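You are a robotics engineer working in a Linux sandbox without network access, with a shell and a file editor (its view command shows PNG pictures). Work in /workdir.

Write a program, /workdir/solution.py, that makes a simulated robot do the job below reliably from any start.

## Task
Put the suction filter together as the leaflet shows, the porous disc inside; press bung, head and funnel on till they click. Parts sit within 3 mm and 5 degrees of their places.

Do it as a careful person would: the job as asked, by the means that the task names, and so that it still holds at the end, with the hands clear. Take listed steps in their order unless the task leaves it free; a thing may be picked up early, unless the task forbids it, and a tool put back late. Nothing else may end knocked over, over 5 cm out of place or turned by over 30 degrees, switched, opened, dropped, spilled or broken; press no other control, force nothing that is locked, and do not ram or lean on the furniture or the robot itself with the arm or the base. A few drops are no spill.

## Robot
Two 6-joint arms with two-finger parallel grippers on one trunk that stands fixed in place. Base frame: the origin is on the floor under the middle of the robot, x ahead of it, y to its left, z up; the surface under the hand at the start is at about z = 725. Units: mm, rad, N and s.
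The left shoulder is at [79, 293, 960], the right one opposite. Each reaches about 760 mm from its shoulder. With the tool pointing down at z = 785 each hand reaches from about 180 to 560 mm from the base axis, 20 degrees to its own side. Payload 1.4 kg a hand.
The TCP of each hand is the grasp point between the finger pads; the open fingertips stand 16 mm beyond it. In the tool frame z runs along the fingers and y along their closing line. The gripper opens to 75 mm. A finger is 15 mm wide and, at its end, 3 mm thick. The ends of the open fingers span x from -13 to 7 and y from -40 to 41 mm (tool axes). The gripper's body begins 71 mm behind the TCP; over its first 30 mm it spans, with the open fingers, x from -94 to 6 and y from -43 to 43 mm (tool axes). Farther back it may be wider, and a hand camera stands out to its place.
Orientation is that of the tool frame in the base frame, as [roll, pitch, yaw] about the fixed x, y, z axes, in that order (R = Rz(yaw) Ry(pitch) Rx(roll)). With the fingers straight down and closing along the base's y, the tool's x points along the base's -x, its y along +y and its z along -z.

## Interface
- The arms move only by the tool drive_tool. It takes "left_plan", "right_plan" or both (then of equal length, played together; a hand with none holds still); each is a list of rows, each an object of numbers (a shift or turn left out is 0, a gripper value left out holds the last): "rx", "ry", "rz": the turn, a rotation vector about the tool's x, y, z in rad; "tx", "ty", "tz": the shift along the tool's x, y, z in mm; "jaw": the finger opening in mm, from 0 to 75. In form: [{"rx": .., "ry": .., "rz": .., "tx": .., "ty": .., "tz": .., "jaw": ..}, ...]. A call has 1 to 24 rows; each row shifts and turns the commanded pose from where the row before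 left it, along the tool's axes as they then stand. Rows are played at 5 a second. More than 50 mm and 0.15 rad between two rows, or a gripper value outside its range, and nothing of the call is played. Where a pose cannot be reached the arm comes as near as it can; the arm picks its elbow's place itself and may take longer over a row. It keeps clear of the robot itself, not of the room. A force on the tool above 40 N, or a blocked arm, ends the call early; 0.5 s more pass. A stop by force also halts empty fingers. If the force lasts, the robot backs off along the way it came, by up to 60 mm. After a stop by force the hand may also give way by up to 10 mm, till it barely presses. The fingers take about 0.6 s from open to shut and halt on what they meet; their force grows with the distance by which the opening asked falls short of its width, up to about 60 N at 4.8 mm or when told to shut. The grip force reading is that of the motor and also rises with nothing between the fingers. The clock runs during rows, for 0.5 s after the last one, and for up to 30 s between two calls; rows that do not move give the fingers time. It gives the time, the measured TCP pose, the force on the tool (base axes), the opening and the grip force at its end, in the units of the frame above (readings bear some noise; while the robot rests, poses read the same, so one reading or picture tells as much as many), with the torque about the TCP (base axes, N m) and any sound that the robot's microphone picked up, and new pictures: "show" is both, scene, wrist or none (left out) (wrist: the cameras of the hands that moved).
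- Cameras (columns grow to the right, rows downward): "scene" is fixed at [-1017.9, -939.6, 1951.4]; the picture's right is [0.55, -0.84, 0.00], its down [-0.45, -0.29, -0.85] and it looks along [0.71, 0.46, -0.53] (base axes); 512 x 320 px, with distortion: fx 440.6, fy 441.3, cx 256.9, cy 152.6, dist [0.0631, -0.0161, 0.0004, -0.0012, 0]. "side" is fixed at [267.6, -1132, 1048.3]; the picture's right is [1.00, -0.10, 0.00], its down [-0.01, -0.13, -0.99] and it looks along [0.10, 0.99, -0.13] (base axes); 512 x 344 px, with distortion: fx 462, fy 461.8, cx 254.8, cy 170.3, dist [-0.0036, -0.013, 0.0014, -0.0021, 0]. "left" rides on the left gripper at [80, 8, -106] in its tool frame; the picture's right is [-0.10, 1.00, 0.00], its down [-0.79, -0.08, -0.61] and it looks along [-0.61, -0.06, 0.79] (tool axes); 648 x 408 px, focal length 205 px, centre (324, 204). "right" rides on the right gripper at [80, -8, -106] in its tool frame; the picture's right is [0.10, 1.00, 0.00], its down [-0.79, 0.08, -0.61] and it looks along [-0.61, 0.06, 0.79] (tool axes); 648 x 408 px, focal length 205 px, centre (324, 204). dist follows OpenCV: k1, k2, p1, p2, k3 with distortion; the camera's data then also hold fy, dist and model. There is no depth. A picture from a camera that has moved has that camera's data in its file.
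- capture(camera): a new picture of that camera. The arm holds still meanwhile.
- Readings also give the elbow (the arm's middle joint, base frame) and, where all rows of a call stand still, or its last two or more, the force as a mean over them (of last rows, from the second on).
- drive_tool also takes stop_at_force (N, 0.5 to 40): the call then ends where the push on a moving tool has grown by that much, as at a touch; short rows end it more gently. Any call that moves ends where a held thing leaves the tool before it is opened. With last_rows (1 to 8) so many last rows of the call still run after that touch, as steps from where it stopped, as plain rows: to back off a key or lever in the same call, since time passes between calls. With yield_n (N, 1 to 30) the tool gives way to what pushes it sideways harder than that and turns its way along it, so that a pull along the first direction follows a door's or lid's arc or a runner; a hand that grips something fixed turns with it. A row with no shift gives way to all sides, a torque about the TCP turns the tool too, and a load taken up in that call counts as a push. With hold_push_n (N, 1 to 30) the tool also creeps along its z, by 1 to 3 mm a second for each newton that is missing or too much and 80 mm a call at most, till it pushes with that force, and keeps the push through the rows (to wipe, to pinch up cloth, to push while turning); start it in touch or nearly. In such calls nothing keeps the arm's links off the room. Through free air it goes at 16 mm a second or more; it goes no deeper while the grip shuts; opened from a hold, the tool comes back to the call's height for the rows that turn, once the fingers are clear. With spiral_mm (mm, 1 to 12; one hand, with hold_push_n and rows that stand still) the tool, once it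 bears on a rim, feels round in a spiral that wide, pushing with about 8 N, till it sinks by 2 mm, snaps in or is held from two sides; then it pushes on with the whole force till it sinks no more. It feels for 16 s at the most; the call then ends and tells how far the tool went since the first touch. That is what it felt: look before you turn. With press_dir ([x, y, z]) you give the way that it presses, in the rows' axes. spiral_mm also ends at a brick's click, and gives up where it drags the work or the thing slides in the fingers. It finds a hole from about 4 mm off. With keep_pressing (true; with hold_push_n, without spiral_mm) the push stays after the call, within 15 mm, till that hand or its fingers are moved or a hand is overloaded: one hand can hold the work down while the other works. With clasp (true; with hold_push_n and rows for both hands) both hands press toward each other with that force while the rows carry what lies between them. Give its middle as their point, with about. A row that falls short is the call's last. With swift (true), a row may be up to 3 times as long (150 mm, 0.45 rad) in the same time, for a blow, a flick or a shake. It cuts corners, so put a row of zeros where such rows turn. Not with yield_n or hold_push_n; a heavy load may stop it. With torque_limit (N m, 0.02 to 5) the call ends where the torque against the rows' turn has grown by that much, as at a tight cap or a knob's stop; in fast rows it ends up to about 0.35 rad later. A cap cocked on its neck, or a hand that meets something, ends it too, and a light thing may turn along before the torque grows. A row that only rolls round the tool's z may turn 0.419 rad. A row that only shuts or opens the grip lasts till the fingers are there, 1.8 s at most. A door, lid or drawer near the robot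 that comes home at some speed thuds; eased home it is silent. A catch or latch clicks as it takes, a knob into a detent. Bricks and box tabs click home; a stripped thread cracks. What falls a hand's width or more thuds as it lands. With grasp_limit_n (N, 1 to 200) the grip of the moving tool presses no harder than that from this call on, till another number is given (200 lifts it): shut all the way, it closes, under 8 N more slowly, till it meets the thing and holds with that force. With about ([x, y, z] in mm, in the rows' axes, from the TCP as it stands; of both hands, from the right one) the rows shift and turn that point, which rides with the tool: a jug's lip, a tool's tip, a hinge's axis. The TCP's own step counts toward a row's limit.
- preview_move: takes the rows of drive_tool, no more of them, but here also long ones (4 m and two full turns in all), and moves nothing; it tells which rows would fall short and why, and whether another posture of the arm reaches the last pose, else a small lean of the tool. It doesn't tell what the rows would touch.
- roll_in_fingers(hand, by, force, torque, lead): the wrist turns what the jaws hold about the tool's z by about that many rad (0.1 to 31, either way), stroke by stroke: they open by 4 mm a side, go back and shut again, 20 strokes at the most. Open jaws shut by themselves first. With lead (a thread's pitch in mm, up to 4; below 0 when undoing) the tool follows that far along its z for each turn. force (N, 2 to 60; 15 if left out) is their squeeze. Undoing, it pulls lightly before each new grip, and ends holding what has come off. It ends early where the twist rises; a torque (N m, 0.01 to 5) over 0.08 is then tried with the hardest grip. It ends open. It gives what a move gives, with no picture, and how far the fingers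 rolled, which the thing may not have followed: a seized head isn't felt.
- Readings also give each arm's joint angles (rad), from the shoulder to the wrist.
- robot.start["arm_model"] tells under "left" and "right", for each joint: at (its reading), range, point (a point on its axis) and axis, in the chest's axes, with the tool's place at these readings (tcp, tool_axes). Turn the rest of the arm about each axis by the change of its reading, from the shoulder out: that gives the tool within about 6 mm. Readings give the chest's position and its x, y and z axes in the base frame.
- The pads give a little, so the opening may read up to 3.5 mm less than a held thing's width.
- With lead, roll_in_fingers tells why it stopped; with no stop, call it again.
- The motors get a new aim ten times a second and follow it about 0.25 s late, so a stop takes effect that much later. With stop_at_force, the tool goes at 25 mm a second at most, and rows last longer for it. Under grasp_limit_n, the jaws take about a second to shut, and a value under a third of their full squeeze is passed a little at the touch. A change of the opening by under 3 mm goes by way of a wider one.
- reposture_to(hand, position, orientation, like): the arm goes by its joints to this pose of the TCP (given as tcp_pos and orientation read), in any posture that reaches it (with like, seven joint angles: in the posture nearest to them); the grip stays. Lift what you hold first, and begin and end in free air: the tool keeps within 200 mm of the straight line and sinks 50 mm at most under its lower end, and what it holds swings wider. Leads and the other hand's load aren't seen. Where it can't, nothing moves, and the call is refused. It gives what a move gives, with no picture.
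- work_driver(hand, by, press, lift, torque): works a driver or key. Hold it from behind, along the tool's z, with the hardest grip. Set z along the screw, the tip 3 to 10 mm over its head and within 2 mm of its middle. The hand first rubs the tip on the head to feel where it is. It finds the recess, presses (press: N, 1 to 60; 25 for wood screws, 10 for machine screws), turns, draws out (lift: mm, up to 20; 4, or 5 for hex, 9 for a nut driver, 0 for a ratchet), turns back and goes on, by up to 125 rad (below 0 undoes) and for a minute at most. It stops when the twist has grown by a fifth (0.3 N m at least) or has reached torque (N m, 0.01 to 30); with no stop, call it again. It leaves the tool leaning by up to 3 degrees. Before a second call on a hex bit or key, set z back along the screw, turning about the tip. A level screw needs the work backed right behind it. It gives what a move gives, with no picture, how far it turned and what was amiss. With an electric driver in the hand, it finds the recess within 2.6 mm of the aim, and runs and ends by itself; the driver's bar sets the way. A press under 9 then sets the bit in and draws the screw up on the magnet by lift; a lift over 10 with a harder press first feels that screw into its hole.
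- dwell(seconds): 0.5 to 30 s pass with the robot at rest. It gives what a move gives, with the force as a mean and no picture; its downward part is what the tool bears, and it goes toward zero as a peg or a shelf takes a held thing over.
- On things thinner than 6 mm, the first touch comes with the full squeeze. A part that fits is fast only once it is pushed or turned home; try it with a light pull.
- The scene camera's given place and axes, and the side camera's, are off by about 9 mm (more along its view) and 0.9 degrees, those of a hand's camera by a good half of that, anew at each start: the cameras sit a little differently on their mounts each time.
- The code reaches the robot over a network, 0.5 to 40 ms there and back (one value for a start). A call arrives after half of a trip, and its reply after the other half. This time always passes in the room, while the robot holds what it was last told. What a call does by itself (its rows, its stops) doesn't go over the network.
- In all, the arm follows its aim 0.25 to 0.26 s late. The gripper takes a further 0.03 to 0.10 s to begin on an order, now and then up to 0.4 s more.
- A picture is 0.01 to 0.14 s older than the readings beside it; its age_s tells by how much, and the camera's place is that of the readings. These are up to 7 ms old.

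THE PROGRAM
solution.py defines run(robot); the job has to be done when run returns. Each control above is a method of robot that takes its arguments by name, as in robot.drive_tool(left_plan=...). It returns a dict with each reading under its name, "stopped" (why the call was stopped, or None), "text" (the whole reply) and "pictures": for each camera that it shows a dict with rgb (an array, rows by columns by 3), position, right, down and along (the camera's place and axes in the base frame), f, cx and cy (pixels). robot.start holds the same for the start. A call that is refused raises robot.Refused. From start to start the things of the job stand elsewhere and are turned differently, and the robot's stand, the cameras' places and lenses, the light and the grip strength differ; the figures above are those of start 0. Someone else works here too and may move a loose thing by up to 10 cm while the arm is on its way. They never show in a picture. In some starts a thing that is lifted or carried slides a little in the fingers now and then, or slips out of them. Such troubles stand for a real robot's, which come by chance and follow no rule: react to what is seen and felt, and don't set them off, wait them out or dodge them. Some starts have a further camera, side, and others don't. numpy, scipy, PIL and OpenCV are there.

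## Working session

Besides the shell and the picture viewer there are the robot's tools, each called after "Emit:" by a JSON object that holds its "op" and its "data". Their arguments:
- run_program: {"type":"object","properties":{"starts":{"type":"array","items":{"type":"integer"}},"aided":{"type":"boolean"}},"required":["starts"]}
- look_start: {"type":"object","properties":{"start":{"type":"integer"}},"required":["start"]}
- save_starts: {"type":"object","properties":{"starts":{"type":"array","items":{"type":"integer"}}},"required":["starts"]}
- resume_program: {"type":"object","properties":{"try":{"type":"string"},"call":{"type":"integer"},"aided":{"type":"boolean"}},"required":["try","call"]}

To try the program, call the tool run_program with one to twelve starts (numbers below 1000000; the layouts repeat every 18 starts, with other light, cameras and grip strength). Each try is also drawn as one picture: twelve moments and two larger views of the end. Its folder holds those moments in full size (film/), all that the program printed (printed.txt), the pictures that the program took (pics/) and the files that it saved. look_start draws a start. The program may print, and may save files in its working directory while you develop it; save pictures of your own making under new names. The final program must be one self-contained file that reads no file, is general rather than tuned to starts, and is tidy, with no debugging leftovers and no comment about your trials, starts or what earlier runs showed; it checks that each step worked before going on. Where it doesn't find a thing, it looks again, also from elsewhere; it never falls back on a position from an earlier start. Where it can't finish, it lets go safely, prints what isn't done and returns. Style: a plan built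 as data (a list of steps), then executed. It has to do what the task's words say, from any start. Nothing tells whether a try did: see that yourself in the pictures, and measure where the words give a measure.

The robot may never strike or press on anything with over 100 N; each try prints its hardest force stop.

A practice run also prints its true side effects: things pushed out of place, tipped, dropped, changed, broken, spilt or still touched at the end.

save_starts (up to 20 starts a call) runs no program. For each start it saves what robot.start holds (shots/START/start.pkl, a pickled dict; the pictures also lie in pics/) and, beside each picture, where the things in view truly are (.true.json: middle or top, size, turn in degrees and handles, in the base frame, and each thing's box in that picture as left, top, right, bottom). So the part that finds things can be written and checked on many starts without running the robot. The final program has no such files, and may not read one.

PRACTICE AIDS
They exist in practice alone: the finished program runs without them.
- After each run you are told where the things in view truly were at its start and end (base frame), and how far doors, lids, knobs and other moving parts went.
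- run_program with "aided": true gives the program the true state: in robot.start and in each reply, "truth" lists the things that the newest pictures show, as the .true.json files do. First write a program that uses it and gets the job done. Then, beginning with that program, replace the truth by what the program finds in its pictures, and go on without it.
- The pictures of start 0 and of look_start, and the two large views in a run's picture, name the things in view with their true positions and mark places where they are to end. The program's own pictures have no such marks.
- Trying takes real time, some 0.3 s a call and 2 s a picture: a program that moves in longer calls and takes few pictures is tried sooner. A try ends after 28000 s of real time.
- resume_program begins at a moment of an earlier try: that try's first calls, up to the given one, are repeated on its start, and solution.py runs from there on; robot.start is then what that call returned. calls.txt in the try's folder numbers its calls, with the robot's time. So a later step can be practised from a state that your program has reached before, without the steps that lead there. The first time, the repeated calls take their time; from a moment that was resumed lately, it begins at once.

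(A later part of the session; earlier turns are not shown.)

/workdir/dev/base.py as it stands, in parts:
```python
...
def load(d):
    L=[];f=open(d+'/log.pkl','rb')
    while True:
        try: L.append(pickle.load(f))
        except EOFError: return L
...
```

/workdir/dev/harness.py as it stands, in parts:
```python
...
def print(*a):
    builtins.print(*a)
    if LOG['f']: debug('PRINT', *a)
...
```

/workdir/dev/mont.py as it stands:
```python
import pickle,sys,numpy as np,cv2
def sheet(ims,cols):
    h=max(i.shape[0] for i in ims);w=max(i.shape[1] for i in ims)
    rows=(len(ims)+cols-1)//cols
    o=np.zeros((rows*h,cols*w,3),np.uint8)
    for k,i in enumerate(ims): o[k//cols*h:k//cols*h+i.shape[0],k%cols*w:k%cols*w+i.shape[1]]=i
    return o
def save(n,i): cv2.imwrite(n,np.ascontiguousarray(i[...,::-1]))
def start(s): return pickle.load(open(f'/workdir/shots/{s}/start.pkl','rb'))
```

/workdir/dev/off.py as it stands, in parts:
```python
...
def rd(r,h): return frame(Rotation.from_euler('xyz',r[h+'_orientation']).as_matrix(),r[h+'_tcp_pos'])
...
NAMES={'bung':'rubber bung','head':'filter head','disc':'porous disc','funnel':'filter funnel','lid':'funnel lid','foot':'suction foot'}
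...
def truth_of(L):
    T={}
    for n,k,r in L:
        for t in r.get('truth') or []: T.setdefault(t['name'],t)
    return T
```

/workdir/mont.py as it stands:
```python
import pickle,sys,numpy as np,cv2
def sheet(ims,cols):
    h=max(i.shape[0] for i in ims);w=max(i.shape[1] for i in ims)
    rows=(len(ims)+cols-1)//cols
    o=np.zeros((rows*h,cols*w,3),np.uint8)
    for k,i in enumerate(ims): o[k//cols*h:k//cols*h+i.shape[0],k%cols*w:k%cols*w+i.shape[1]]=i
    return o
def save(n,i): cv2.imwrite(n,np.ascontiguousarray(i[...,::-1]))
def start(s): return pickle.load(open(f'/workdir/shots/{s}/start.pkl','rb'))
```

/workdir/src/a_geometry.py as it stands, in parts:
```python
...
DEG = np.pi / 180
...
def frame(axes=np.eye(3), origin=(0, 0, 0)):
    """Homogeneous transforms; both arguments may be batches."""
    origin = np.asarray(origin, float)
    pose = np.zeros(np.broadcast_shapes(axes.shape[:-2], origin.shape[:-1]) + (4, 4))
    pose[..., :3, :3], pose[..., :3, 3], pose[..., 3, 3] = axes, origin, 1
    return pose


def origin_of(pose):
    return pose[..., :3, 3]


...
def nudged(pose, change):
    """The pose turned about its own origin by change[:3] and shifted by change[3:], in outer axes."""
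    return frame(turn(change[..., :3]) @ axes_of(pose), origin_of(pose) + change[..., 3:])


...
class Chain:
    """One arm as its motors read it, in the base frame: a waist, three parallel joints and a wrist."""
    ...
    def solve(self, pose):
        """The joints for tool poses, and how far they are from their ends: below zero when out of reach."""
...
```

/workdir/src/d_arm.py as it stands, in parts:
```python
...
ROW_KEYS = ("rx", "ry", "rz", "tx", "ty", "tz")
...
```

```bash
cd /workdir && d=$(ls -d runs/* | tail -1) && echo $d && grep -v '\]   ' $d/out.txt | cut -c1-200
```

```text
runs/010_start13
[12 22s] left True [-0.07 -0.03  0.07  0.09 -0.11  0.16]
[12 22s] left True [ 0.02  0.03 -0.02 -0.14  0.13  0.01]
[12 22s] left True [ 0.05 -0.01 -0.06  0.03 -0.07 -0.16]
[12 22s] right True [-0.05 -0.13 -0.01  0.49 -0.09  0.08]
[12 22s] right True [ 0.06 -0.01 -0.03  0.11  0.12  0.08]
[12 22s] right True [ 0.    0.1   0.05 -0.49  0.   -0.12]
[12 22s] detected bung 0.71
[12 22s] found bung [ 77.56 227.4   23.3 ] tilt 0.3 [-0.07  0.34] true [ 77. 227.  22.] tilt 0 @12
[12 22s] detected lid 0.87
[12 22s] found lid [ -80.25 -154.86   23.39] tilt 1.2 [-1.16 -0.  ] true [ -79. -155.   22.] tilt 0 @12
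[12 22s] detected head 0.82
[12 22s] found head [-113.52  -60.05   37.66] tilt 1.7 [-1.69  0.12] true [-113.  -60.   36.] tilt 0 @12
[12 22s] detected funnel 0.85
[12 22s] found funnel [ 15.68 117.98  48.  ] tilt 0.2 [-0.21 -0.1 ] true [ 17. 118.  45.] tilt 0 @12
[12 22s] detected disc 0.76
[12 22s] found disc [-133.26  146.92   10.66] tilt 13.7 [-13.59   0.05] true [-133.  147.   10.] tilt 13 @12
[12 22s] move bung 0 lean 15.0 grasp 9 costs 1.0 1.6 2.6 direct [ 2.6  21.81]
[13 22s] route right 115.0 0 123.4 46
[15 33s] route left 115.0 0 58.6 34
[17 37s] refit 0.90 bung [ 77.56 227.11  22.52] tilt 0.0 [-0.  0.] true [ 77. 227.  22.] tilt 0 @17
[19 38s] route left 0.0 0 35.7 8
[24 42s] PRINT The bung is no longer where it was.
[24 42s] PRINT Trying again, as something has been moved.
[26 44s] detected bung 0.81
[26 44s] found bung [ 11.15 192.01  24.46] tilt 0.7 [-0.17  0.67] true [ 12. 191.  22.] tilt 0 @26
[26 44s] move bung 0 lean 15.0 grasp 9 costs 1.7 1.6 3.3 direct [3.27  inf]
[27 44s] route left 115.0 0 26.2 43
[29 48s] refit 0.77 bung [ 11.73 191.32  22.52] tilt 0.0 [-0.  0.] true [ 12. 191.  22.] tilt 0 @29
[31 49s] route left 0.0 0 31.9 8
[36 54s] refit 0.66 bung [ 11.76 191.53  22.54] tilt 0.0 [-0.    0.01] true [ 12. 191.  22.] tilt 0 @36
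[40 57s] refit 0.58 bung [ 11.82 191.59  22.57] tilt 0.0 [-0.    0.01] true [ 12. 191.  22.] tilt 0 @40
[42 59s] gripped 42.5 44 52.5
[44 61s] held 0.52 [-1.06 -0.75  0.29 -0.07  0.76 -0.47] 42.5
[44 61s] held bung [  9.48 192.33  37.85] tilt 0.5 [-0.44  0.31] true [ 10. 192.  37.] tilt 0 @44
[45 61s] route left 140.0 0 15.2 52
[47 66s] held 0.66 [ 0.64  0.43 -0.17  0.25 -0.26 -0.13] 42.5
[47 66s] held bung [ 26.63  -1.15 105.37] tilt 0.9 [0.89 0.31] true [ 27.  -1. 105.] tilt 1 @47
[47 66s] base foot [24.93 -0.72 37.01] tilt 0.0 [-0.  0.] true [27.  0. 37.] tilt 0 @47
[51 70s] held 0.68 [ 0.04  0.16 -0.01  0.28 -0.05 -0.29] 42.5
[51 70s] held bung [28.34 -2.06 88.71] tilt 0.6 [-0.62  0.17] true [29. -1. 88.] tilt 0 @51
[51 70s] base foot [25.01 -1.2  37.03] tilt 0.0 [-0.  0.] true [27.  0. 37.] tilt 0 @51
[55 73s] held 0.69 [ 0.37  0.14 -0.09  0.13 -0.14 -0.15] 42.5
[55 73s] held bung [25.21 -1.09 85.87] tilt 0.2 [0.23 0.06] true [26.  0. 85.] tilt 0 @55
[55 73s] base foot [25.04 -1.11 37.03] tilt 0.0 [-0.  0.] true [27.  0. 37.] tilt 0 @55
[59 77s] press 10.666666666666668 [-1.25  0.53 10.81] [ 0.04 -0.01] [ 1.62 -0.86  0.61] [0.02, 0.02, -0.03]
[60 78s] press 5.333333333333334 [-1.22  0.46  7.49] [ 0.04 -0.01] [0.02 0.26 1.21] [0.02, 0.07, 0.02]
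[61 80s] press 0.0 [-0.52  0.17  1.45] [-0.2  -0.25] [-1.76  2.1   1.58] [-0.02, 0.04, -0.02]
[62 81s] press -2.0 [-0.59  0.1   1.05] [-0.23 -0.3 ] [-2.4   2.87  2.78] [0.0, 0.02, -0.02]
[63 82s] press -4.0 [-0.81  0.03  0.23] [-0.19 -0.34] [0.07 1.33 6.22] [-0.04, 0.09, -0.05]
[64 83s] press -6.0 [-0.93  0.1  -0.16] [-0.15 -0.28] [ 1.77  0.58 10.74] [-0.1, 0.17, -0.04]
[65 84s] press -8.0 [-0.64  0.43 -0.45] [-0.13 -0.16] [ 1.21  0.32 12.68] [-0.12, 0.21, -0.03]
[66 86s] press -10.0 [-0.89  0.28 -0.96] [-0.04 -0.23] [-0.79  2.54 13.6 ] [-0.13, 0.18, -0.02]
[67 87s] press -12.0 [-1.13  0.24 -1.36] [-0.13 -0.16] [-0.72  2.28 17.12] [-0.16, 0.22, -0.05]
[68 88s] press -14.0 [-1.06  0.5  -1.64] [-0.22 -0.09] [-0.38  0.9  19.88] [-0.11, 0.22, -0.05]
[69 89s] press -16.0 [-0.86  0.8  -2.14] [-0.23 -0.09] [-0.59  1.21 21.56] [-0.08, 0.27, -0.05]
[69 89s] time: 88.8
left_tcp_pos: [450.7, -12.0, 806.6]
left_orientation: [-3.138, 0.267, 2.513]
left_wrist_force: [-0.9, 0.5, 22.0]
left_mean force: [-0.59, 1.21, 21.56]
left_ft_torque: [-0.08, 0.27, -0.05]
left_grip_width: 42.5
left_grip_force: 52.7
left_joint angles: [0.674, 0.951, 0.0, 1.115, 0.81, 1.58, 0.044]
left_elbow: [244.0, 154.1, 1112.8]
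right_tcp_pos: [213.9, -408.8, 982.5]
right_orientation: [-3.07, 0.104, 3.116]
right_wrist_force: [0.2, -1.0, -0.3]
right_mean force: [0.54, -0.03, 0.15]
right_ft_torque: [-0.05, 0.04, -0.05]
right_grip_width: 74.9
right_grip_force: 0.0
right_joint angles: [-0.494, -0.291, 0.0, 2.053, 1.255, 1.587, -0.466]
right_elbow: [11.0, -272.9, 1212.9]
left joints allow a turn about the tool's z of: [2.094, -2.094]
chest position: [-0.3, 0.1, 960.0]
chest axes: [[1.0, 0.0, 0.0004], [0.0, 1.0, -0.0001], [-0.0004, 0.0001, 1.0]]
[70 90s] eased [0.1 1.2 5.7]
[72 91s] route left 0.0 0 7.3 10
[74 93s] placed bung [24.49 -0.3  66.76] tilt 0.2 [0.06 0.24] true [25.  0. 66.] tilt 0 @74
[74 93s] off seat [-0.56  0.74  2.23]
[74 93s] move head 1 lean 15.0 grasp 9 costs 0.7 1.3 2.1 direct [2.1  2.06]
[75 93s] route left 115.0 0 27.5 39
[77 98s] route right 115.0 0 35.5 48
[79 102s] refit 0.88 head [-114.11  -59.5    35.9 ] tilt 0.0 [-0.01 -0.  ] true [-113.  -60.   36.] tilt 0 @79
[81 102s] route right 0.0 0 27.1 7
[86 107s] refit 0.82 head [-114.1   -59.46   35.93] tilt 0.0 [-0.02 -0.01] true [-113.  -60.   36.] tilt 0 @86
[90 110s] refit 0.78 head [-114.13  -59.41   35.92] tilt 0.0 [-0.02 -0.01] true [-113.  -60.   36.] tilt 0 @90
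[93 113s] gripped 54.0 56 52.9
[95 115s] held 0.81 [ 0.6  -0.38 -0.16 -0.51 -0.71 -0.18] 54.0
[95 115s] held head [-115.38  -61.29   53.8 ] tilt 0.6 [-0.5   0.27] true [-115.  -62.   54.] tilt 0 @95
[96 115s] route right 140.0 0 17.9 43
[98 119s] held 0.17 [ 0.33  2.87 -0.06  3.19 -0.42 -0.14] 53.6
[98 119s] PRINT Trying again, as the head is no longer in the fingers.
[101 121s] route right 115.0 0 56.8 44
[103 124s] route left 115.0 0 125.4 20
[105 126s] detected head 0.62
[105 126s] found head [  92.35 -137.19   25.11] tilt 54.5 [-13.39  44.71] true [22.  1. 98.] tilt 6 @105
[105 126s] move head 0 lean -30.0 grasp 0 costs inf 22.6 inf direct [inf inf]
[105 126s] move head 0 lean -30.0 grasp 0 costs inf 23.0 inf direct [inf inf]
[105 126s] PRINT Trying again, as no hand can get at the head.
[107 129s] move head 0 lean -30.0 grasp 0 costs inf 22.6 inf direct [inf inf]
[107 129s] move head 0 lean -30.0 grasp 0 costs inf 23.0 inf direct [inf inf]
[107 129s] PRINT Trying again, as no hand can get at the head.
[109 132s] move head 0 lean -30.0 grasp 0 costs inf 22.6 inf direct [inf inf]
[109 132s] move head 0 lean -30.0 grasp 0 costs inf 23.0 inf direct [inf inf]
[109 132s] PRINT Trying again, as no hand can get at the head.
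[111 134s] move head 0 lean -30.0 grasp 0 costs inf 22.6 inf direct [inf inf]
[111 134s] move head 0 lean -30.0 grasp 0 costs inf 23.0 inf direct [inf inf]
[111 134s] PRINT Trying again, as no hand can get at the head.
[113 136s] move head 0 lean -30.0 grasp 0 costs inf 22.6 inf direct [inf inf]
[113 136s] move head 0 lean -30.0 grasp 0 costs inf 23.0 inf direct [inf inf]
[113 136s] PRINT Trying again, as no hand can get at the head.
[115 138s] move head 0 lean -30.0 grasp 0 costs inf 22.6 inf direct [inf inf]
[115 138s] move head 0 lean -30.0 grasp 0 costs inf 23.0 inf direct [inf inf]
[115 138s] PRINT Trying again, as no hand can get at the head.
[117 140s] move head 0 lean -30.0 grasp 0 costs inf 22.6 inf direct [inf inf]
[117 140s] move head 0 lean -30.0 grasp 0 costs inf 23.0 inf direct [inf inf]
[117 140s] PRINT Trying again, as no hand can get at the head.
[119 142s] move head 0 lean -30.0 grasp 0 costs inf 22.6 inf direct [inf inf]
[119 142s] move head 0 lean -30.0 grasp 0 costs inf 23.0 inf direct [inf inf]
[119 142s] PRINT Trying again, as no hand can get at the head.
[121 144s] move head 0 lean -30.0 grasp 0 costs inf 22.6 inf direct [inf inf]
[121 144s] move head 0 lean -30.0 grasp 0 costs inf 23.0 inf direct [inf inf]
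[121 144s] PRINT Trying again, as no hand can get at the head.
[123 146s] Traceback (most recent call last):
  File "solution.py", line 1417, in g
    try: f(LOG['rec'])
         ~^^^^^^^^^^^^
  File "solution.py", line 1374, in run
    fit(bench, part)
    ~~~^^^^^^^^^^^^^
  File "solution.py", line 1367, in fit
    raise Setback(f"the {part.name} could not be fitted")
<run_path>.Setback: the head could not be fitted

[123 146s] cpu 21.578147694
```

```bash
cd /workdir && d=runs/010_start13 && ls -l --time-style=full-iso $d | awk '{print $7,$9}' | cut -c1-8,19- | tr '\n' ';' ; ls $d/pics | tr '\n' ' '; cat > dev/sh.py <<'E'
import sys,glob
from mont import *
fs=[f for a in sys.argv[3:] for f in sorted(glob.glob(a))]
mode=sys.argv[1]; ims=[]
for f in fs:
    im=cv2.imread(f)[...,::-1]
    if f.endswith('png') and im.shape[1]==648: im=cv2.resize(im[::-1,::-1],None,fx=2,fy=2,interpolation=cv2.INTER_CUBIC)
    if mode=='c': im=im[280:680,448:848]
    elif mode=='f': im=cv2.resize(im,None,fx=.5,fy=.5,interpolation=cv2.INTER_AREA)
    im=np.ascontiguousarray(im); cv2.putText(im,f.split('start')[-1],(2,12),0,.45,(255,255,0),1); ims.append(im)
save('/workdir/v/a.png',sheet(ims,int(sys.argv[2])))
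E
python dev/sh.py c 4 "$d/d0[3-9]*.jpg" "$d/pics/09[5-9]*png"
```

```text
 ;00:00:00 calls.txt;14:23:31 d017_refit.jpg;14:23:55 d029_refit.jpg;14:24:05 d036_refit.jpg;14:24:11 d040_refit.jpg;14:24:33 d047_insert.jpg;14:24:43 d051_insert.jpg;14:24:51 d055_insert.jpg;14:25:50 d074_placed.jpg;14:26:06 d079_refit.jpg;14:26:15 d086_refit.jpg;14:26:22 d090_refit.jpg;14:27:53 film;00:00:00 film.png;14:27:38 log.pkl;14:27:38 out.txt;14:27:02 pics;14:27:38 printed.txt;14:22:19 solution.py;000_left.json 000_left.png 000_right.json 000_right.png 000_scene.json 000_scene.png 000_side.json 000_side.png 003_left.json 003_left.png 007_right.json 007_right.png 011_left.json 011_left.png 015_right.json 015_right.png 022_left.json 022_left.png 030_left.json 030_left.png 036_left.json 036_left.png 044_left.json 044_left.png 048_left.json 048_left.png 053_left.json 053_left.png 057_left.json 057_left.png 061_left.json 061_left.png 066_left.json 066_left.png 088_left.json 088_left.png 095_right.json 095_right.png 102_right.json 102_right.png 107_right.json 107_right.png 113_right.json 113_right.png 116_right.json 116_right.png 124_left.json 124_left.png 
```

View /workdir/v/a.png

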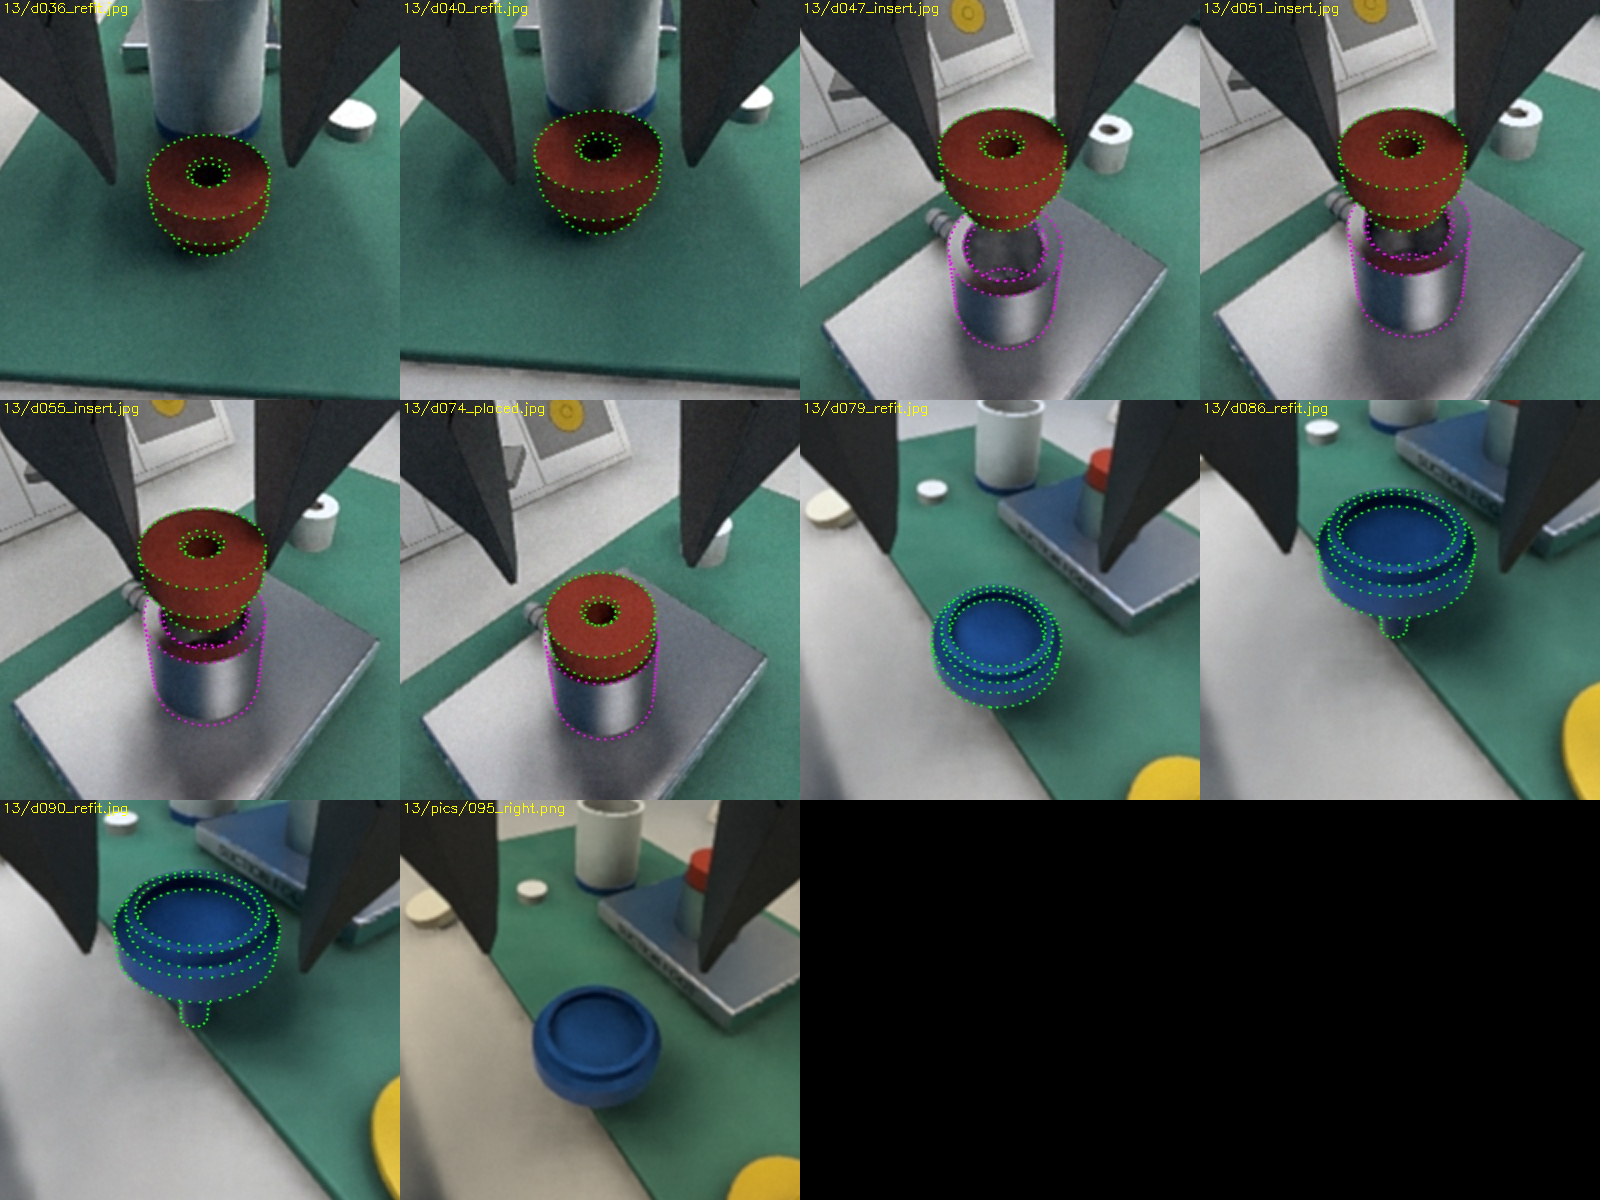

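```bash
cd /workdir && d=runs/010_start13 && python dev/sh.py c 3 "$d/pics/11[36]*png" "$d/pics/124*png" && cat > dev/tr.py <<'E'
from off import *
L=load('../runs/'+sys.argv[1]); name=NAMES[sys.argv[2]]; b=truth_of(L)['filter set board']['centre']
for i,(n,k,r) in enumerate(L):
    for t in r.get('truth') or []:
        if t['name']==name and n!='preview_move' and int(sys.argv[3])<=i<=int(sys.argv[4]): print(i,n,list(r['pictures']),np.array(t['centre'])-[b[0],b[1],725],t['tilt'],t['foot_top_z'],r['left_grip_width'],r['right_grip_width'])
E
cd dev; python tr.py 010_start13 head 90 102;  python tr.py 010_start13 bung 55 76; grep -n 'miss\|check' ../runs/010_start13/out.txt | cut -c1-90 | sed -n 1,75p
```

```text
90 drive_tool ['right'] [-113.  -60.   36.] 0 [733.0, 789.0] 61.6 74.9
91 drive_tool [] [-113.  -60.   36.] 0 [733.0, 789.0] 61.6 74.9
92 drive_tool [] [-113.  -60.   36.] 0 [733.0, 789.0] 61.6 74.9
93 drive_tool [] [-113.  -60.   36.] 0 [733.0, 789.0] 61.6 54.0
94 drive_tool [] [-114.  -61.   54.] 0 [751.0, 807.0] 61.6 54.0
95 drive_tool ['right'] [-115.  -62.   54.] 0 [751.0, 807.0] 61.6 54.0
97 drive_tool [] [ 25.   2. 114.] 3 [809.0, 869.0] 61.6 53.6
98 drive_tool ['right'] [ 23.   1. 114.] 3 [809.0, 868.0] 61.6 53.6
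99 drive_tool [] [ 23.   1. 114.] 3 [809.0, 868.0] 74.5 53.6
100 drive_tool [] [22.  1. 98.] 6 [791.0, 855.0] 74.5 74.9
102 drive_tool [] [22.  1. 98.] 6 [791.0, 855.0] 74.5 74.9
55 drive_tool ['left'] [26.  0. 85.] 0 [796.0, 825.0] 42.5 74.9
56 drive_tool [] [24.  0. 78.] 0 [788.0, 818.0] 42.5 74.9
57 drive_tool [] [28. -3. 83.] 1 [793.0, 823.0] 42.5 74.9
58 drive_tool [] [25. -1. 79.] 0 [790.0, 819.0] 42.5 74.9
59 drive_tool [] [24.  0. 75.] 0 [785.0, 814.0] 42.5 74.9
60 drive_tool [] [24.  0. 72.] 0 [782.0, 812.0] 42.5 74.9
61 drive_tool [] [25.  0. 66.] 1 [776.0, 806.0] 42.5 74.9
62 drive_tool [] [25.  0. 66.] 1 [776.0, 805.0] 42.5 74.9
63 drive_tool [] [25.  0. 65.] 1 [775.0, 805.0] 42.5 74.9
64 drive_tool [] [25.  0. 65.] 1 [775.0, 805.0] 42.5 74.9
65 drive_tool [] [25.  0. 65.] 1 [775.0, 805.0] 42.5 74.9
66 drive_tool [] [25.  0. 65.] 1 [775.0, 805.0] 42.5 74.9
67 drive_tool [] [25.  0. 65.] 1 [775.0, 805.0] 42.5 74.9
68 drive_tool [] [25.  0. 65.] 1 [775.0, 805.0] 42.5 74.9
69 drive_tool [] [25.  0. 65.] 1 [775.0, 805.0] 42.5 74.9
70 drive_tool [] [25.  0. 65.] 0 [775.0, 805.0] 42.5 74.9
71 drive_tool [] [25.  0. 66.] 0 [776.0, 805.0] 61.6 74.9
73 drive_tool [] [25.  0. 66.] 0 [776.0, 805.0] 61.6 74.9
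74 drive_tool ['left'] [25.  0. 66.] 0 [776.0, 805.0] 61.6 74.9
76 drive_tool [] [25.  0. 66.] 0 [776.0, 805.0] 61.6 74.9
60:[17 37s]   check bung 0.96 0.8
61:[17 37s]   check funnel 0.84 0.83
64:[20 38s]    miss [ 0.44 -0.94  0.5 ] [  4.19   1.24 -35.74]
65:[21 40s]    miss [ 0.05  0.54 -0.33] [-2.51  0.24 -1.14]
66:[22 40s]    miss [-0.19  0.49 -0.38] [-1.21 -0.56  1.06]
67:[24 42s]   check bung 0.0 0.78
69:[24 42s]   check funnel 0.81 0.8
86:[29 48s]   check bung 0.85 0.79
87:[29 48s]   check funnel 0.91 0.81
88:[29 48s]   check disc 0.74 0.9
91:[32 50s]    miss [-0.3  -0.64  0.11] [  2.94  -1.7  -37.3 ]
92:[33 51s]    miss [0.14 0.21 0.1 ] [-1.16  0.6  -0.7 ]
93:[34 52s]    miss [0.17 0.33 0.13] [-1.06  0.6   1.8 ]
94:[36 54s]   check bung 0.82 0.77
95:[36 54s]   check funnel 0.78 0.64
96:[36 54s]   check disc 0.75 0.9
98:[36 54s]    miss [0.28 0.51 0.3 ] [ -2.98   1.81 -10.65]
99:[37 55s]    miss [-0.01 -0.48  0.24] [ 2.12  0.31 -0.55]
100:[38 56s]    miss [ 0.12 -0.05  0.2 ] [ 0.32  0.61 -0.25]
101:[40 57s]   check bung 0.75 0.78
102:[40 57s]   check funnel 0.78 0.55
103:[40 57s]   check disc 0.76 0.9
105:[40 57s]    miss [ 0.13 -0.01  0.17] [0.48 1.06 0.36]
106:[41 58s]    miss [ 0.13 -0.01  0.06] [-0.12 -0.44  0.06]
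114:[47 66s]    miss [ 0.29 -0.91  0.01] [ -2.29   0.18 -16.81]
115:[48 67s]    miss [-0.64 -0.87 -0.02] [ 3.51 -3.02  6.19]
116:[49 68s]    miss [ 0.02  0.42 -0.31] [-1.59 -0.32  0.59]
120:[51 70s]    miss [ 0.16  0.6  -0.01] [-3.24  0.68 -5.11]
121:[52 71s]    miss [-0.22 -0.11  0.02] [ 0.26 -1.82 -0.81]
122:[53 71s]    miss [-0.08  0.08  0.14] [-0.34 -0.42 -1.61]
126:[55 73s]    miss [ 0.05 -0.24  0.  ] [-0.39 -0.18 -4.3 ]
127:[56 74s]    miss [-0.02 -0.33 -0.11] [ 1.21 -0.78  2.6 ]
128:[57 75s]    miss [ 0.56  0.46 -0.11] [-2.69  2.52 -2.2 ]
164:[74 93s]   check bung 0.92 0.68
165:[74 93s]   check lid 0.85 0.83
166:[74 93s]   check head 0.84 0.68
172:[79 102s]   check lid 0.88 0.68
173:[79 102s]   check head 0.89 0.68
174:[79 102s]   check funnel 0.81 0.88
175:[79 102s]   check disc 0.76 0.53
178:[82 103s]    miss [0.78 0.1  0.14] [  0.5    2.42 -33.9 ]
179:[83 104s]    miss [-0.13 -0.19 -0.04] [ 0.2  -0.78 -2.6 ]
180:[84 105s]    miss [-0.41  0.02  0.18] [-1.6  -1.08  0.5 ]
181:[86 107s]   check lid 0.87 0.79
182:[86 107s]   check head 0.87 0.69
183:[86 107s]   check funnel 0.69 0.63
185:[86 107s]    miss [-0.14 -0.19  0.12] [ 0.39  0.19 -8.1 ]
186:[87 108s]    miss [ 0.   -0.29  0.12] [ 0.29  0.69 -1.6 ]
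187:[88 108s]    miss [-0.17 -0.03 -0.02] [ 0.49 -1.01  1.  ]
188:[90 110s]   check lid 0.85 0.78
189:[90 110s]   check head 0.84 0.69
190:[90 110s]   check funnel 0.66 0.61
192:[90 110s]    miss [-0.34  0.07  0.04] [-0.32 -1.16  0.76]
193:[91 111s]    miss [-0.11  0.1  -0.08] [0.88 0.04 1.26]
194:[92 112s]    miss [-0.07  0.14  0.05] [-0.22  0.24  0.46]
203:[105 126s]   check disc 0.8 0.91
```

View /workdir/v/a.png

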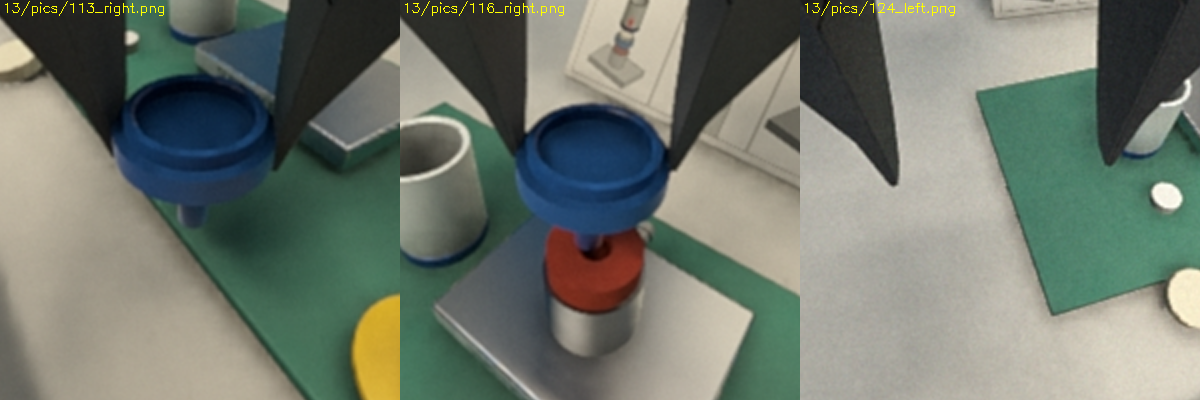

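```bash
cd /workdir/dev && cat > trk.py <<'E'
from off import *
L=load('../runs/'+sys.argv[1]); h=sys.argv[2]; st=L[0][2]; ch=Chain(st['arm_model'][h],st['chest position']); cmd=rd(st,h); pq=ch.solve(cmd)[0]
for i,(n,k,r) in enumerate(L):
    if n!='drive_tool' or h+'_plan' not in k: continue
    c0=cmd
    for row in k[h+'_plan']: cmd=cmd@nudged(frame(),np.array([row.get(a,0.) for a in ROW_KEYS]))
    q=ch.solve(cmd)[0]; qr=ch.solve(rd(r,h))[0]
    if int(sys.argv[3])<=i<=int(sys.argv[4]): print(i,len(k[h+'_plan']),'d',(origin_of(cmd)-origin_of(c0)).round(1),'e',(origin_of(rd(r,h))-origin_of(cmd)).round(1),'dq',((q-pq)/DEG).round(1),'eq',((qr-q)/DEG).round(2),np.round(r[h+'_wrist_force']))
    pq=q
E
python trk.py 010_start13 left 29 70
```

```text
29 2 d [0. 0. 0.] e [ 1.1  2.2 -0.3] dq [0. 0. 0. 0. 0. 0.] eq [-0.17  0.04  0.01 -0.22  0.51  0.53] [-2.  1. -1.]
30 1 d [0. 0. 0.] e [ 1.   2.  -0.1] dq [0. 0. 0. 0. 0. 0.] eq [-0.14  0.02  0.   -0.2   0.51  0.56] [ 3. -1. -0.]
32 1 d [ -1.5  -6.3 -25. ] e [-3.1  2.4  2.5] dq [ 1.   2.5  2.2 -4.7  0.1 -0. ] eq [-0.04 -0.42  0.05  0.97  0.44  0.44] [ 0. -0.  1.]
33 4 d [  3.3  -2.1 -37.3] e [-2.3  2.2  3.2] dq [ 0.1  4.4  2.3 -7.5 -0.1  0.2] eq [-0.07 -0.58  0.15  0.82  0.36  0.31] [ 1. -0.  1.]
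34 1 d [-1.2  0.6 -0.7] e [-1.2  1.6  1.4] dq [-0.   0.   0.1  0.1  0.1  0.1] eq [-0.06 -0.41  0.35  0.1   0.28  0.2 ] [-0. -1.  0.]
35 1 d [-1.1  0.6  1.8] e [2.3 0.1 1.6] dq [-0.  -0.2 -0.2  0.7  0.1  0.1] eq [-0.02 -0.21 -0.05 -0.29  0.22  0.12] [-2.  1.  1.]
36 2 d [0. 0. 0.] e [1.4 0.3 1.7] dq [0. 0. 0. 0. 0. 0.] eq [ 0.01 -0.27  0.02 -0.15  0.26  0.11] [-3.  1.  1.]
37 2 d [ -3.1   1.8 -10.6] e [-0.6 -0.   2.2] dq [-0.1  1.2  0.9 -1.5  0.1  0.2] eq [ 0.08 -0.32 -0.04  0.46  0.11 -0.04] [-0.  0.  1.]
38 1 d [ 2.1  0.3 -0.5] e [-0.9 -0.6  2.5] dq [-0.1  0.1  0.1 -0.6  0.2  0.2] eq [ 0.12 -0.37 -0.03  0.54 -0.03 -0.19] [1. 1. 1.]
39 1 d [ 0.3  0.6 -0.2] e [-1.2 -0.6  1.8] dq [-0.   0.  -0.  -0.1  0.1  0.1] eq [ 0.08 -0.3   0.03  0.46 -0.18 -0.36] [-2.  0.  2.]
40 2 d [0. 0. 0.] e [-1.2 -0.6  1.7] dq [0. 0. 0. 0. 0. 0.] eq [ 0.08 -0.29  0.05  0.41 -0.17 -0.24] [-2. -0.  1.]
41 1 d [0.5 1.1 0.4] e [-1.  -0.2  1.7] dq [-0.1 -0.  -0.1  0.1  0.1  0. ] eq [-0.04 -0.3   0.08  0.39 -0.31 -0.41] [-1. -1. -0.]
42 1 d [0. 0. 0.] e [-0.1 -0.4  1.3] dq [0. 0. 0. 0. 0. 0.] eq [-0.03 -0.32  0.23 -0.07 -0.25 -0.28] [-0.  0.  3.]
43 3 d [-0.7 -0.2 20.3] e [ 0.1 -0.5 -3.3] dq [ 0.1 -2.4 -1.3  4.   0.1  0. ] eq [-0.04  0.3   0.37 -0.83 -0.26 -0.17] [ 0. -0. -2.]
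44 2 d [0. 0. 0.] e [-1.1 -0.1 -3.2] dq [0. 0. 0. 0. 0. 0.] eq [-0.04  0.3   0.32 -0.47 -0.25 -0.13] [ 1. -0. -1.]
46 14 d [  18.  -194.    61.5] e [-2.6  0.2  4. ] dq [ 20.6  16.5 -44.4  19.6  12.1  60.1] eq [-0.01  0.05 -1.04  1.62 -0.67 -0.56] [-1. -0.  1.]
47 2 d [0. 0. 0.] e [-0.9 -1.1  3.8] dq [0. 0. 0. 0. 0. 0.] eq [-0.02  0.03 -0.93  1.   -0.64 -0.31] [ 1. -1.  1.]
48 4 d [ -2.2   0.3 -16.8] e [-4.5  1.8 -2.4] dq [ 0.4 -0.6  5.  -4.9  0.9  0.2] eq [-0.05  0.21  0.09  0.89 -0.68 -0.29] [ 3. -2.  1.]
49 2 d [ 3.4 -3.   6.3] e [-2.8  2.1 -3.1] dq [ 0.  -0.3 -0.8  0.   0.  -0. ] eq [-0.11  0.14  0.37  0.33 -0.39 -0.1 ] [ 4. -3. -0.]
50 1 d [-1.6 -0.3  0.6] e [-0.4 -0.4 -1.8] dq [ 0.1  0.1 -0.3  0.6 -0.3 -0.2] eq [ 0.03  0.1   0.24 -0.3  -0.08  0.05] [ 0.  1. -1.]
51 2 d [0. 0. 0.] e [-0.3 -0.4 -1.7] dq [0. 0. 0. 0. 0. 0.] eq [ 0.03  0.12  0.18 -0.26 -0.08  0.04] [-0. -1. -1.]
52 2 d [-3.2  0.7 -5.1] e [-0.6  1.4 -0.9] dq [ 0.1  0.1  1.  -0.5 -0.2  0.1] eq [-0.08 -0.04  0.26  0.03 -0.01 -0.11] [-1. -0. -1.]
53 1 d [ 0.3 -1.8 -0.8] e [-0.3  1.9  0.7] dq [ 0.1  0.2 -0.1 -0.3 -0.1  0.2] eq [-0.1  -0.13  0.06  0.32  0.05 -0.3 ] [-3.  2. -0.]
54 1 d [-0.3 -0.4 -1.6] e [-0.3  1.9  2.1] dq [ 0.   0.1  0.2 -0.3 -0.1  0.2] eq [-0.06 -0.23 -0.08  0.55  0.14 -0.42] [-0.  1.  1.]
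55 2 d [0. 0. 0.] e [-0.4  1.8  2.1] dq [0. 0. 0. 0. 0. 0.] eq [-0.05 -0.23 -0.07  0.55  0.14 -0.41] [-1.  1. -0.]
56 1 d [-0.4 -0.2 -4.3] e [-1.7  2.6 -0.5] dq [ 0.1 -0.   1.  -1.2  0.2  0.1] eq [-0.1  -0.19  0.43  0.27 -0.03 -0.3 ] [-0.  0. -1.]
57 1 d [ 1.2 -0.8  2.6] e [1.  0.1 1.7] dq [ 0.  -0.1 -0.5  0.3  0.2 -0.1] eq [-0.11 -0.09 -0.19  0.09 -0.15 -0.16] [-3.  3. -1.]
58 1 d [-2.7  2.5 -2.2] e [1.3 0.2 0.7] dq [ 0.  -0.1  0.6  0.2  0.1 -0.1] eq [-0.21 -0.03 -0.09 -0.09 -0.31 -0.1 ] [ 2. -1. -1.]
59 5 d [-0.4 -0.2 -5.4] e [0.2 0.8 0.8] dq [ 0.1  0.3  0.7 -1.   0.2  0.1] eq [-0.19 -0.35  0.47 -0.29 -0.34 -0.15] [ 2. -0.  1.]
60 5 d [-0.1 -0.  -5.3] e [0.2 0.8 2.8] dq [ 0.   0.3  0.6 -1.   0.   0. ] eq [-0.19 -0.45  0.19  0.1  -0.34 -0.14] [ 0. -0.  1.]
61 5 d [-0.1 -0.  -5.3] e [0.8 0.3 2.2] dq [ 0.   0.3  0.6 -0.9  0.   0. ] eq [-0.07 -0.26 -0.01  0.06  0.   -0.14] [-2.  3.  2.]
62 3 d [-0. -0. -2.] e [0.7 0.2 3.7] dq [ 0.   0.1  0.2 -0.3  0.   0. ] eq [-0.03 -0.36 -0.18  0.34  0.07 -0.16] [-2.  2.  3.]
63 3 d [-0. -0. -2.] e [0.5 0.1 4.9] dq [ 0.   0.1  0.2 -0.3  0.   0. ] eq [-0.01 -0.41 -0.38  0.65  0.08 -0.09] [-2.  1.  8.]
64 3 d [-0. -0. -2.] e [0.5 0.2 6.5] dq [ 0.   0.1  0.2 -0.3  0.   0. ] eq [-0.04 -0.56 -0.46  0.88  0.01 -0.11] [ 1.  0. 10.]
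65 3 d [-0. -0. -2.] e [0.8 0.6 8.2] dq [ 0.   0.1  0.2 -0.3  0.   0. ] eq [-0.13 -0.76 -0.48  1.04 -0.1  -0.09] [ 2.  0. 14.]
66 3 d [-0. -0. -2.] e [0.6 0.4 9.7] dq [ 0.   0.1  0.2 -0.3  0.   0. ] eq [-0.11 -0.75 -0.86  1.52 -0.1  -0.07] [ 0.  1. 14.]
67 3 d [-0. -0. -2.] e [ 0.3  0.4 11.3] dq [ 0.   0.1  0.2 -0.3  0.   0. ] eq [-0.09 -1.07 -0.62  1.49 -0.08 -0.05] [-2.  4. 16.]
68 3 d [-0. -0. -2.] e [ 0.3  0.7 13. ] dq [ 0.   0.2  0.2 -0.3  0.   0. ] eq [-0.11 -1.38 -0.42  1.49 -0.09 -0.07] [ 0.  1. 20.]
69 3 d [-0. -0. -2.] e [ 0.6  1.1 14.5] dq [ 0.   0.2  0.2 -0.3  0.   0. ] eq [-0.16 -1.51 -0.53  1.73 -0.1  -0.12] [-1.  0. 22.]
70 4 d [-0.8  0.9 13.7] e [ 1.8 -0.4  3.3] dq [ 0.  -1.5 -0.4  1.8  0.2 -0. ] eq [-0.19 -0.28 -0.22  0.06 -0.3  -0.09] [0. 1. 6.]
```

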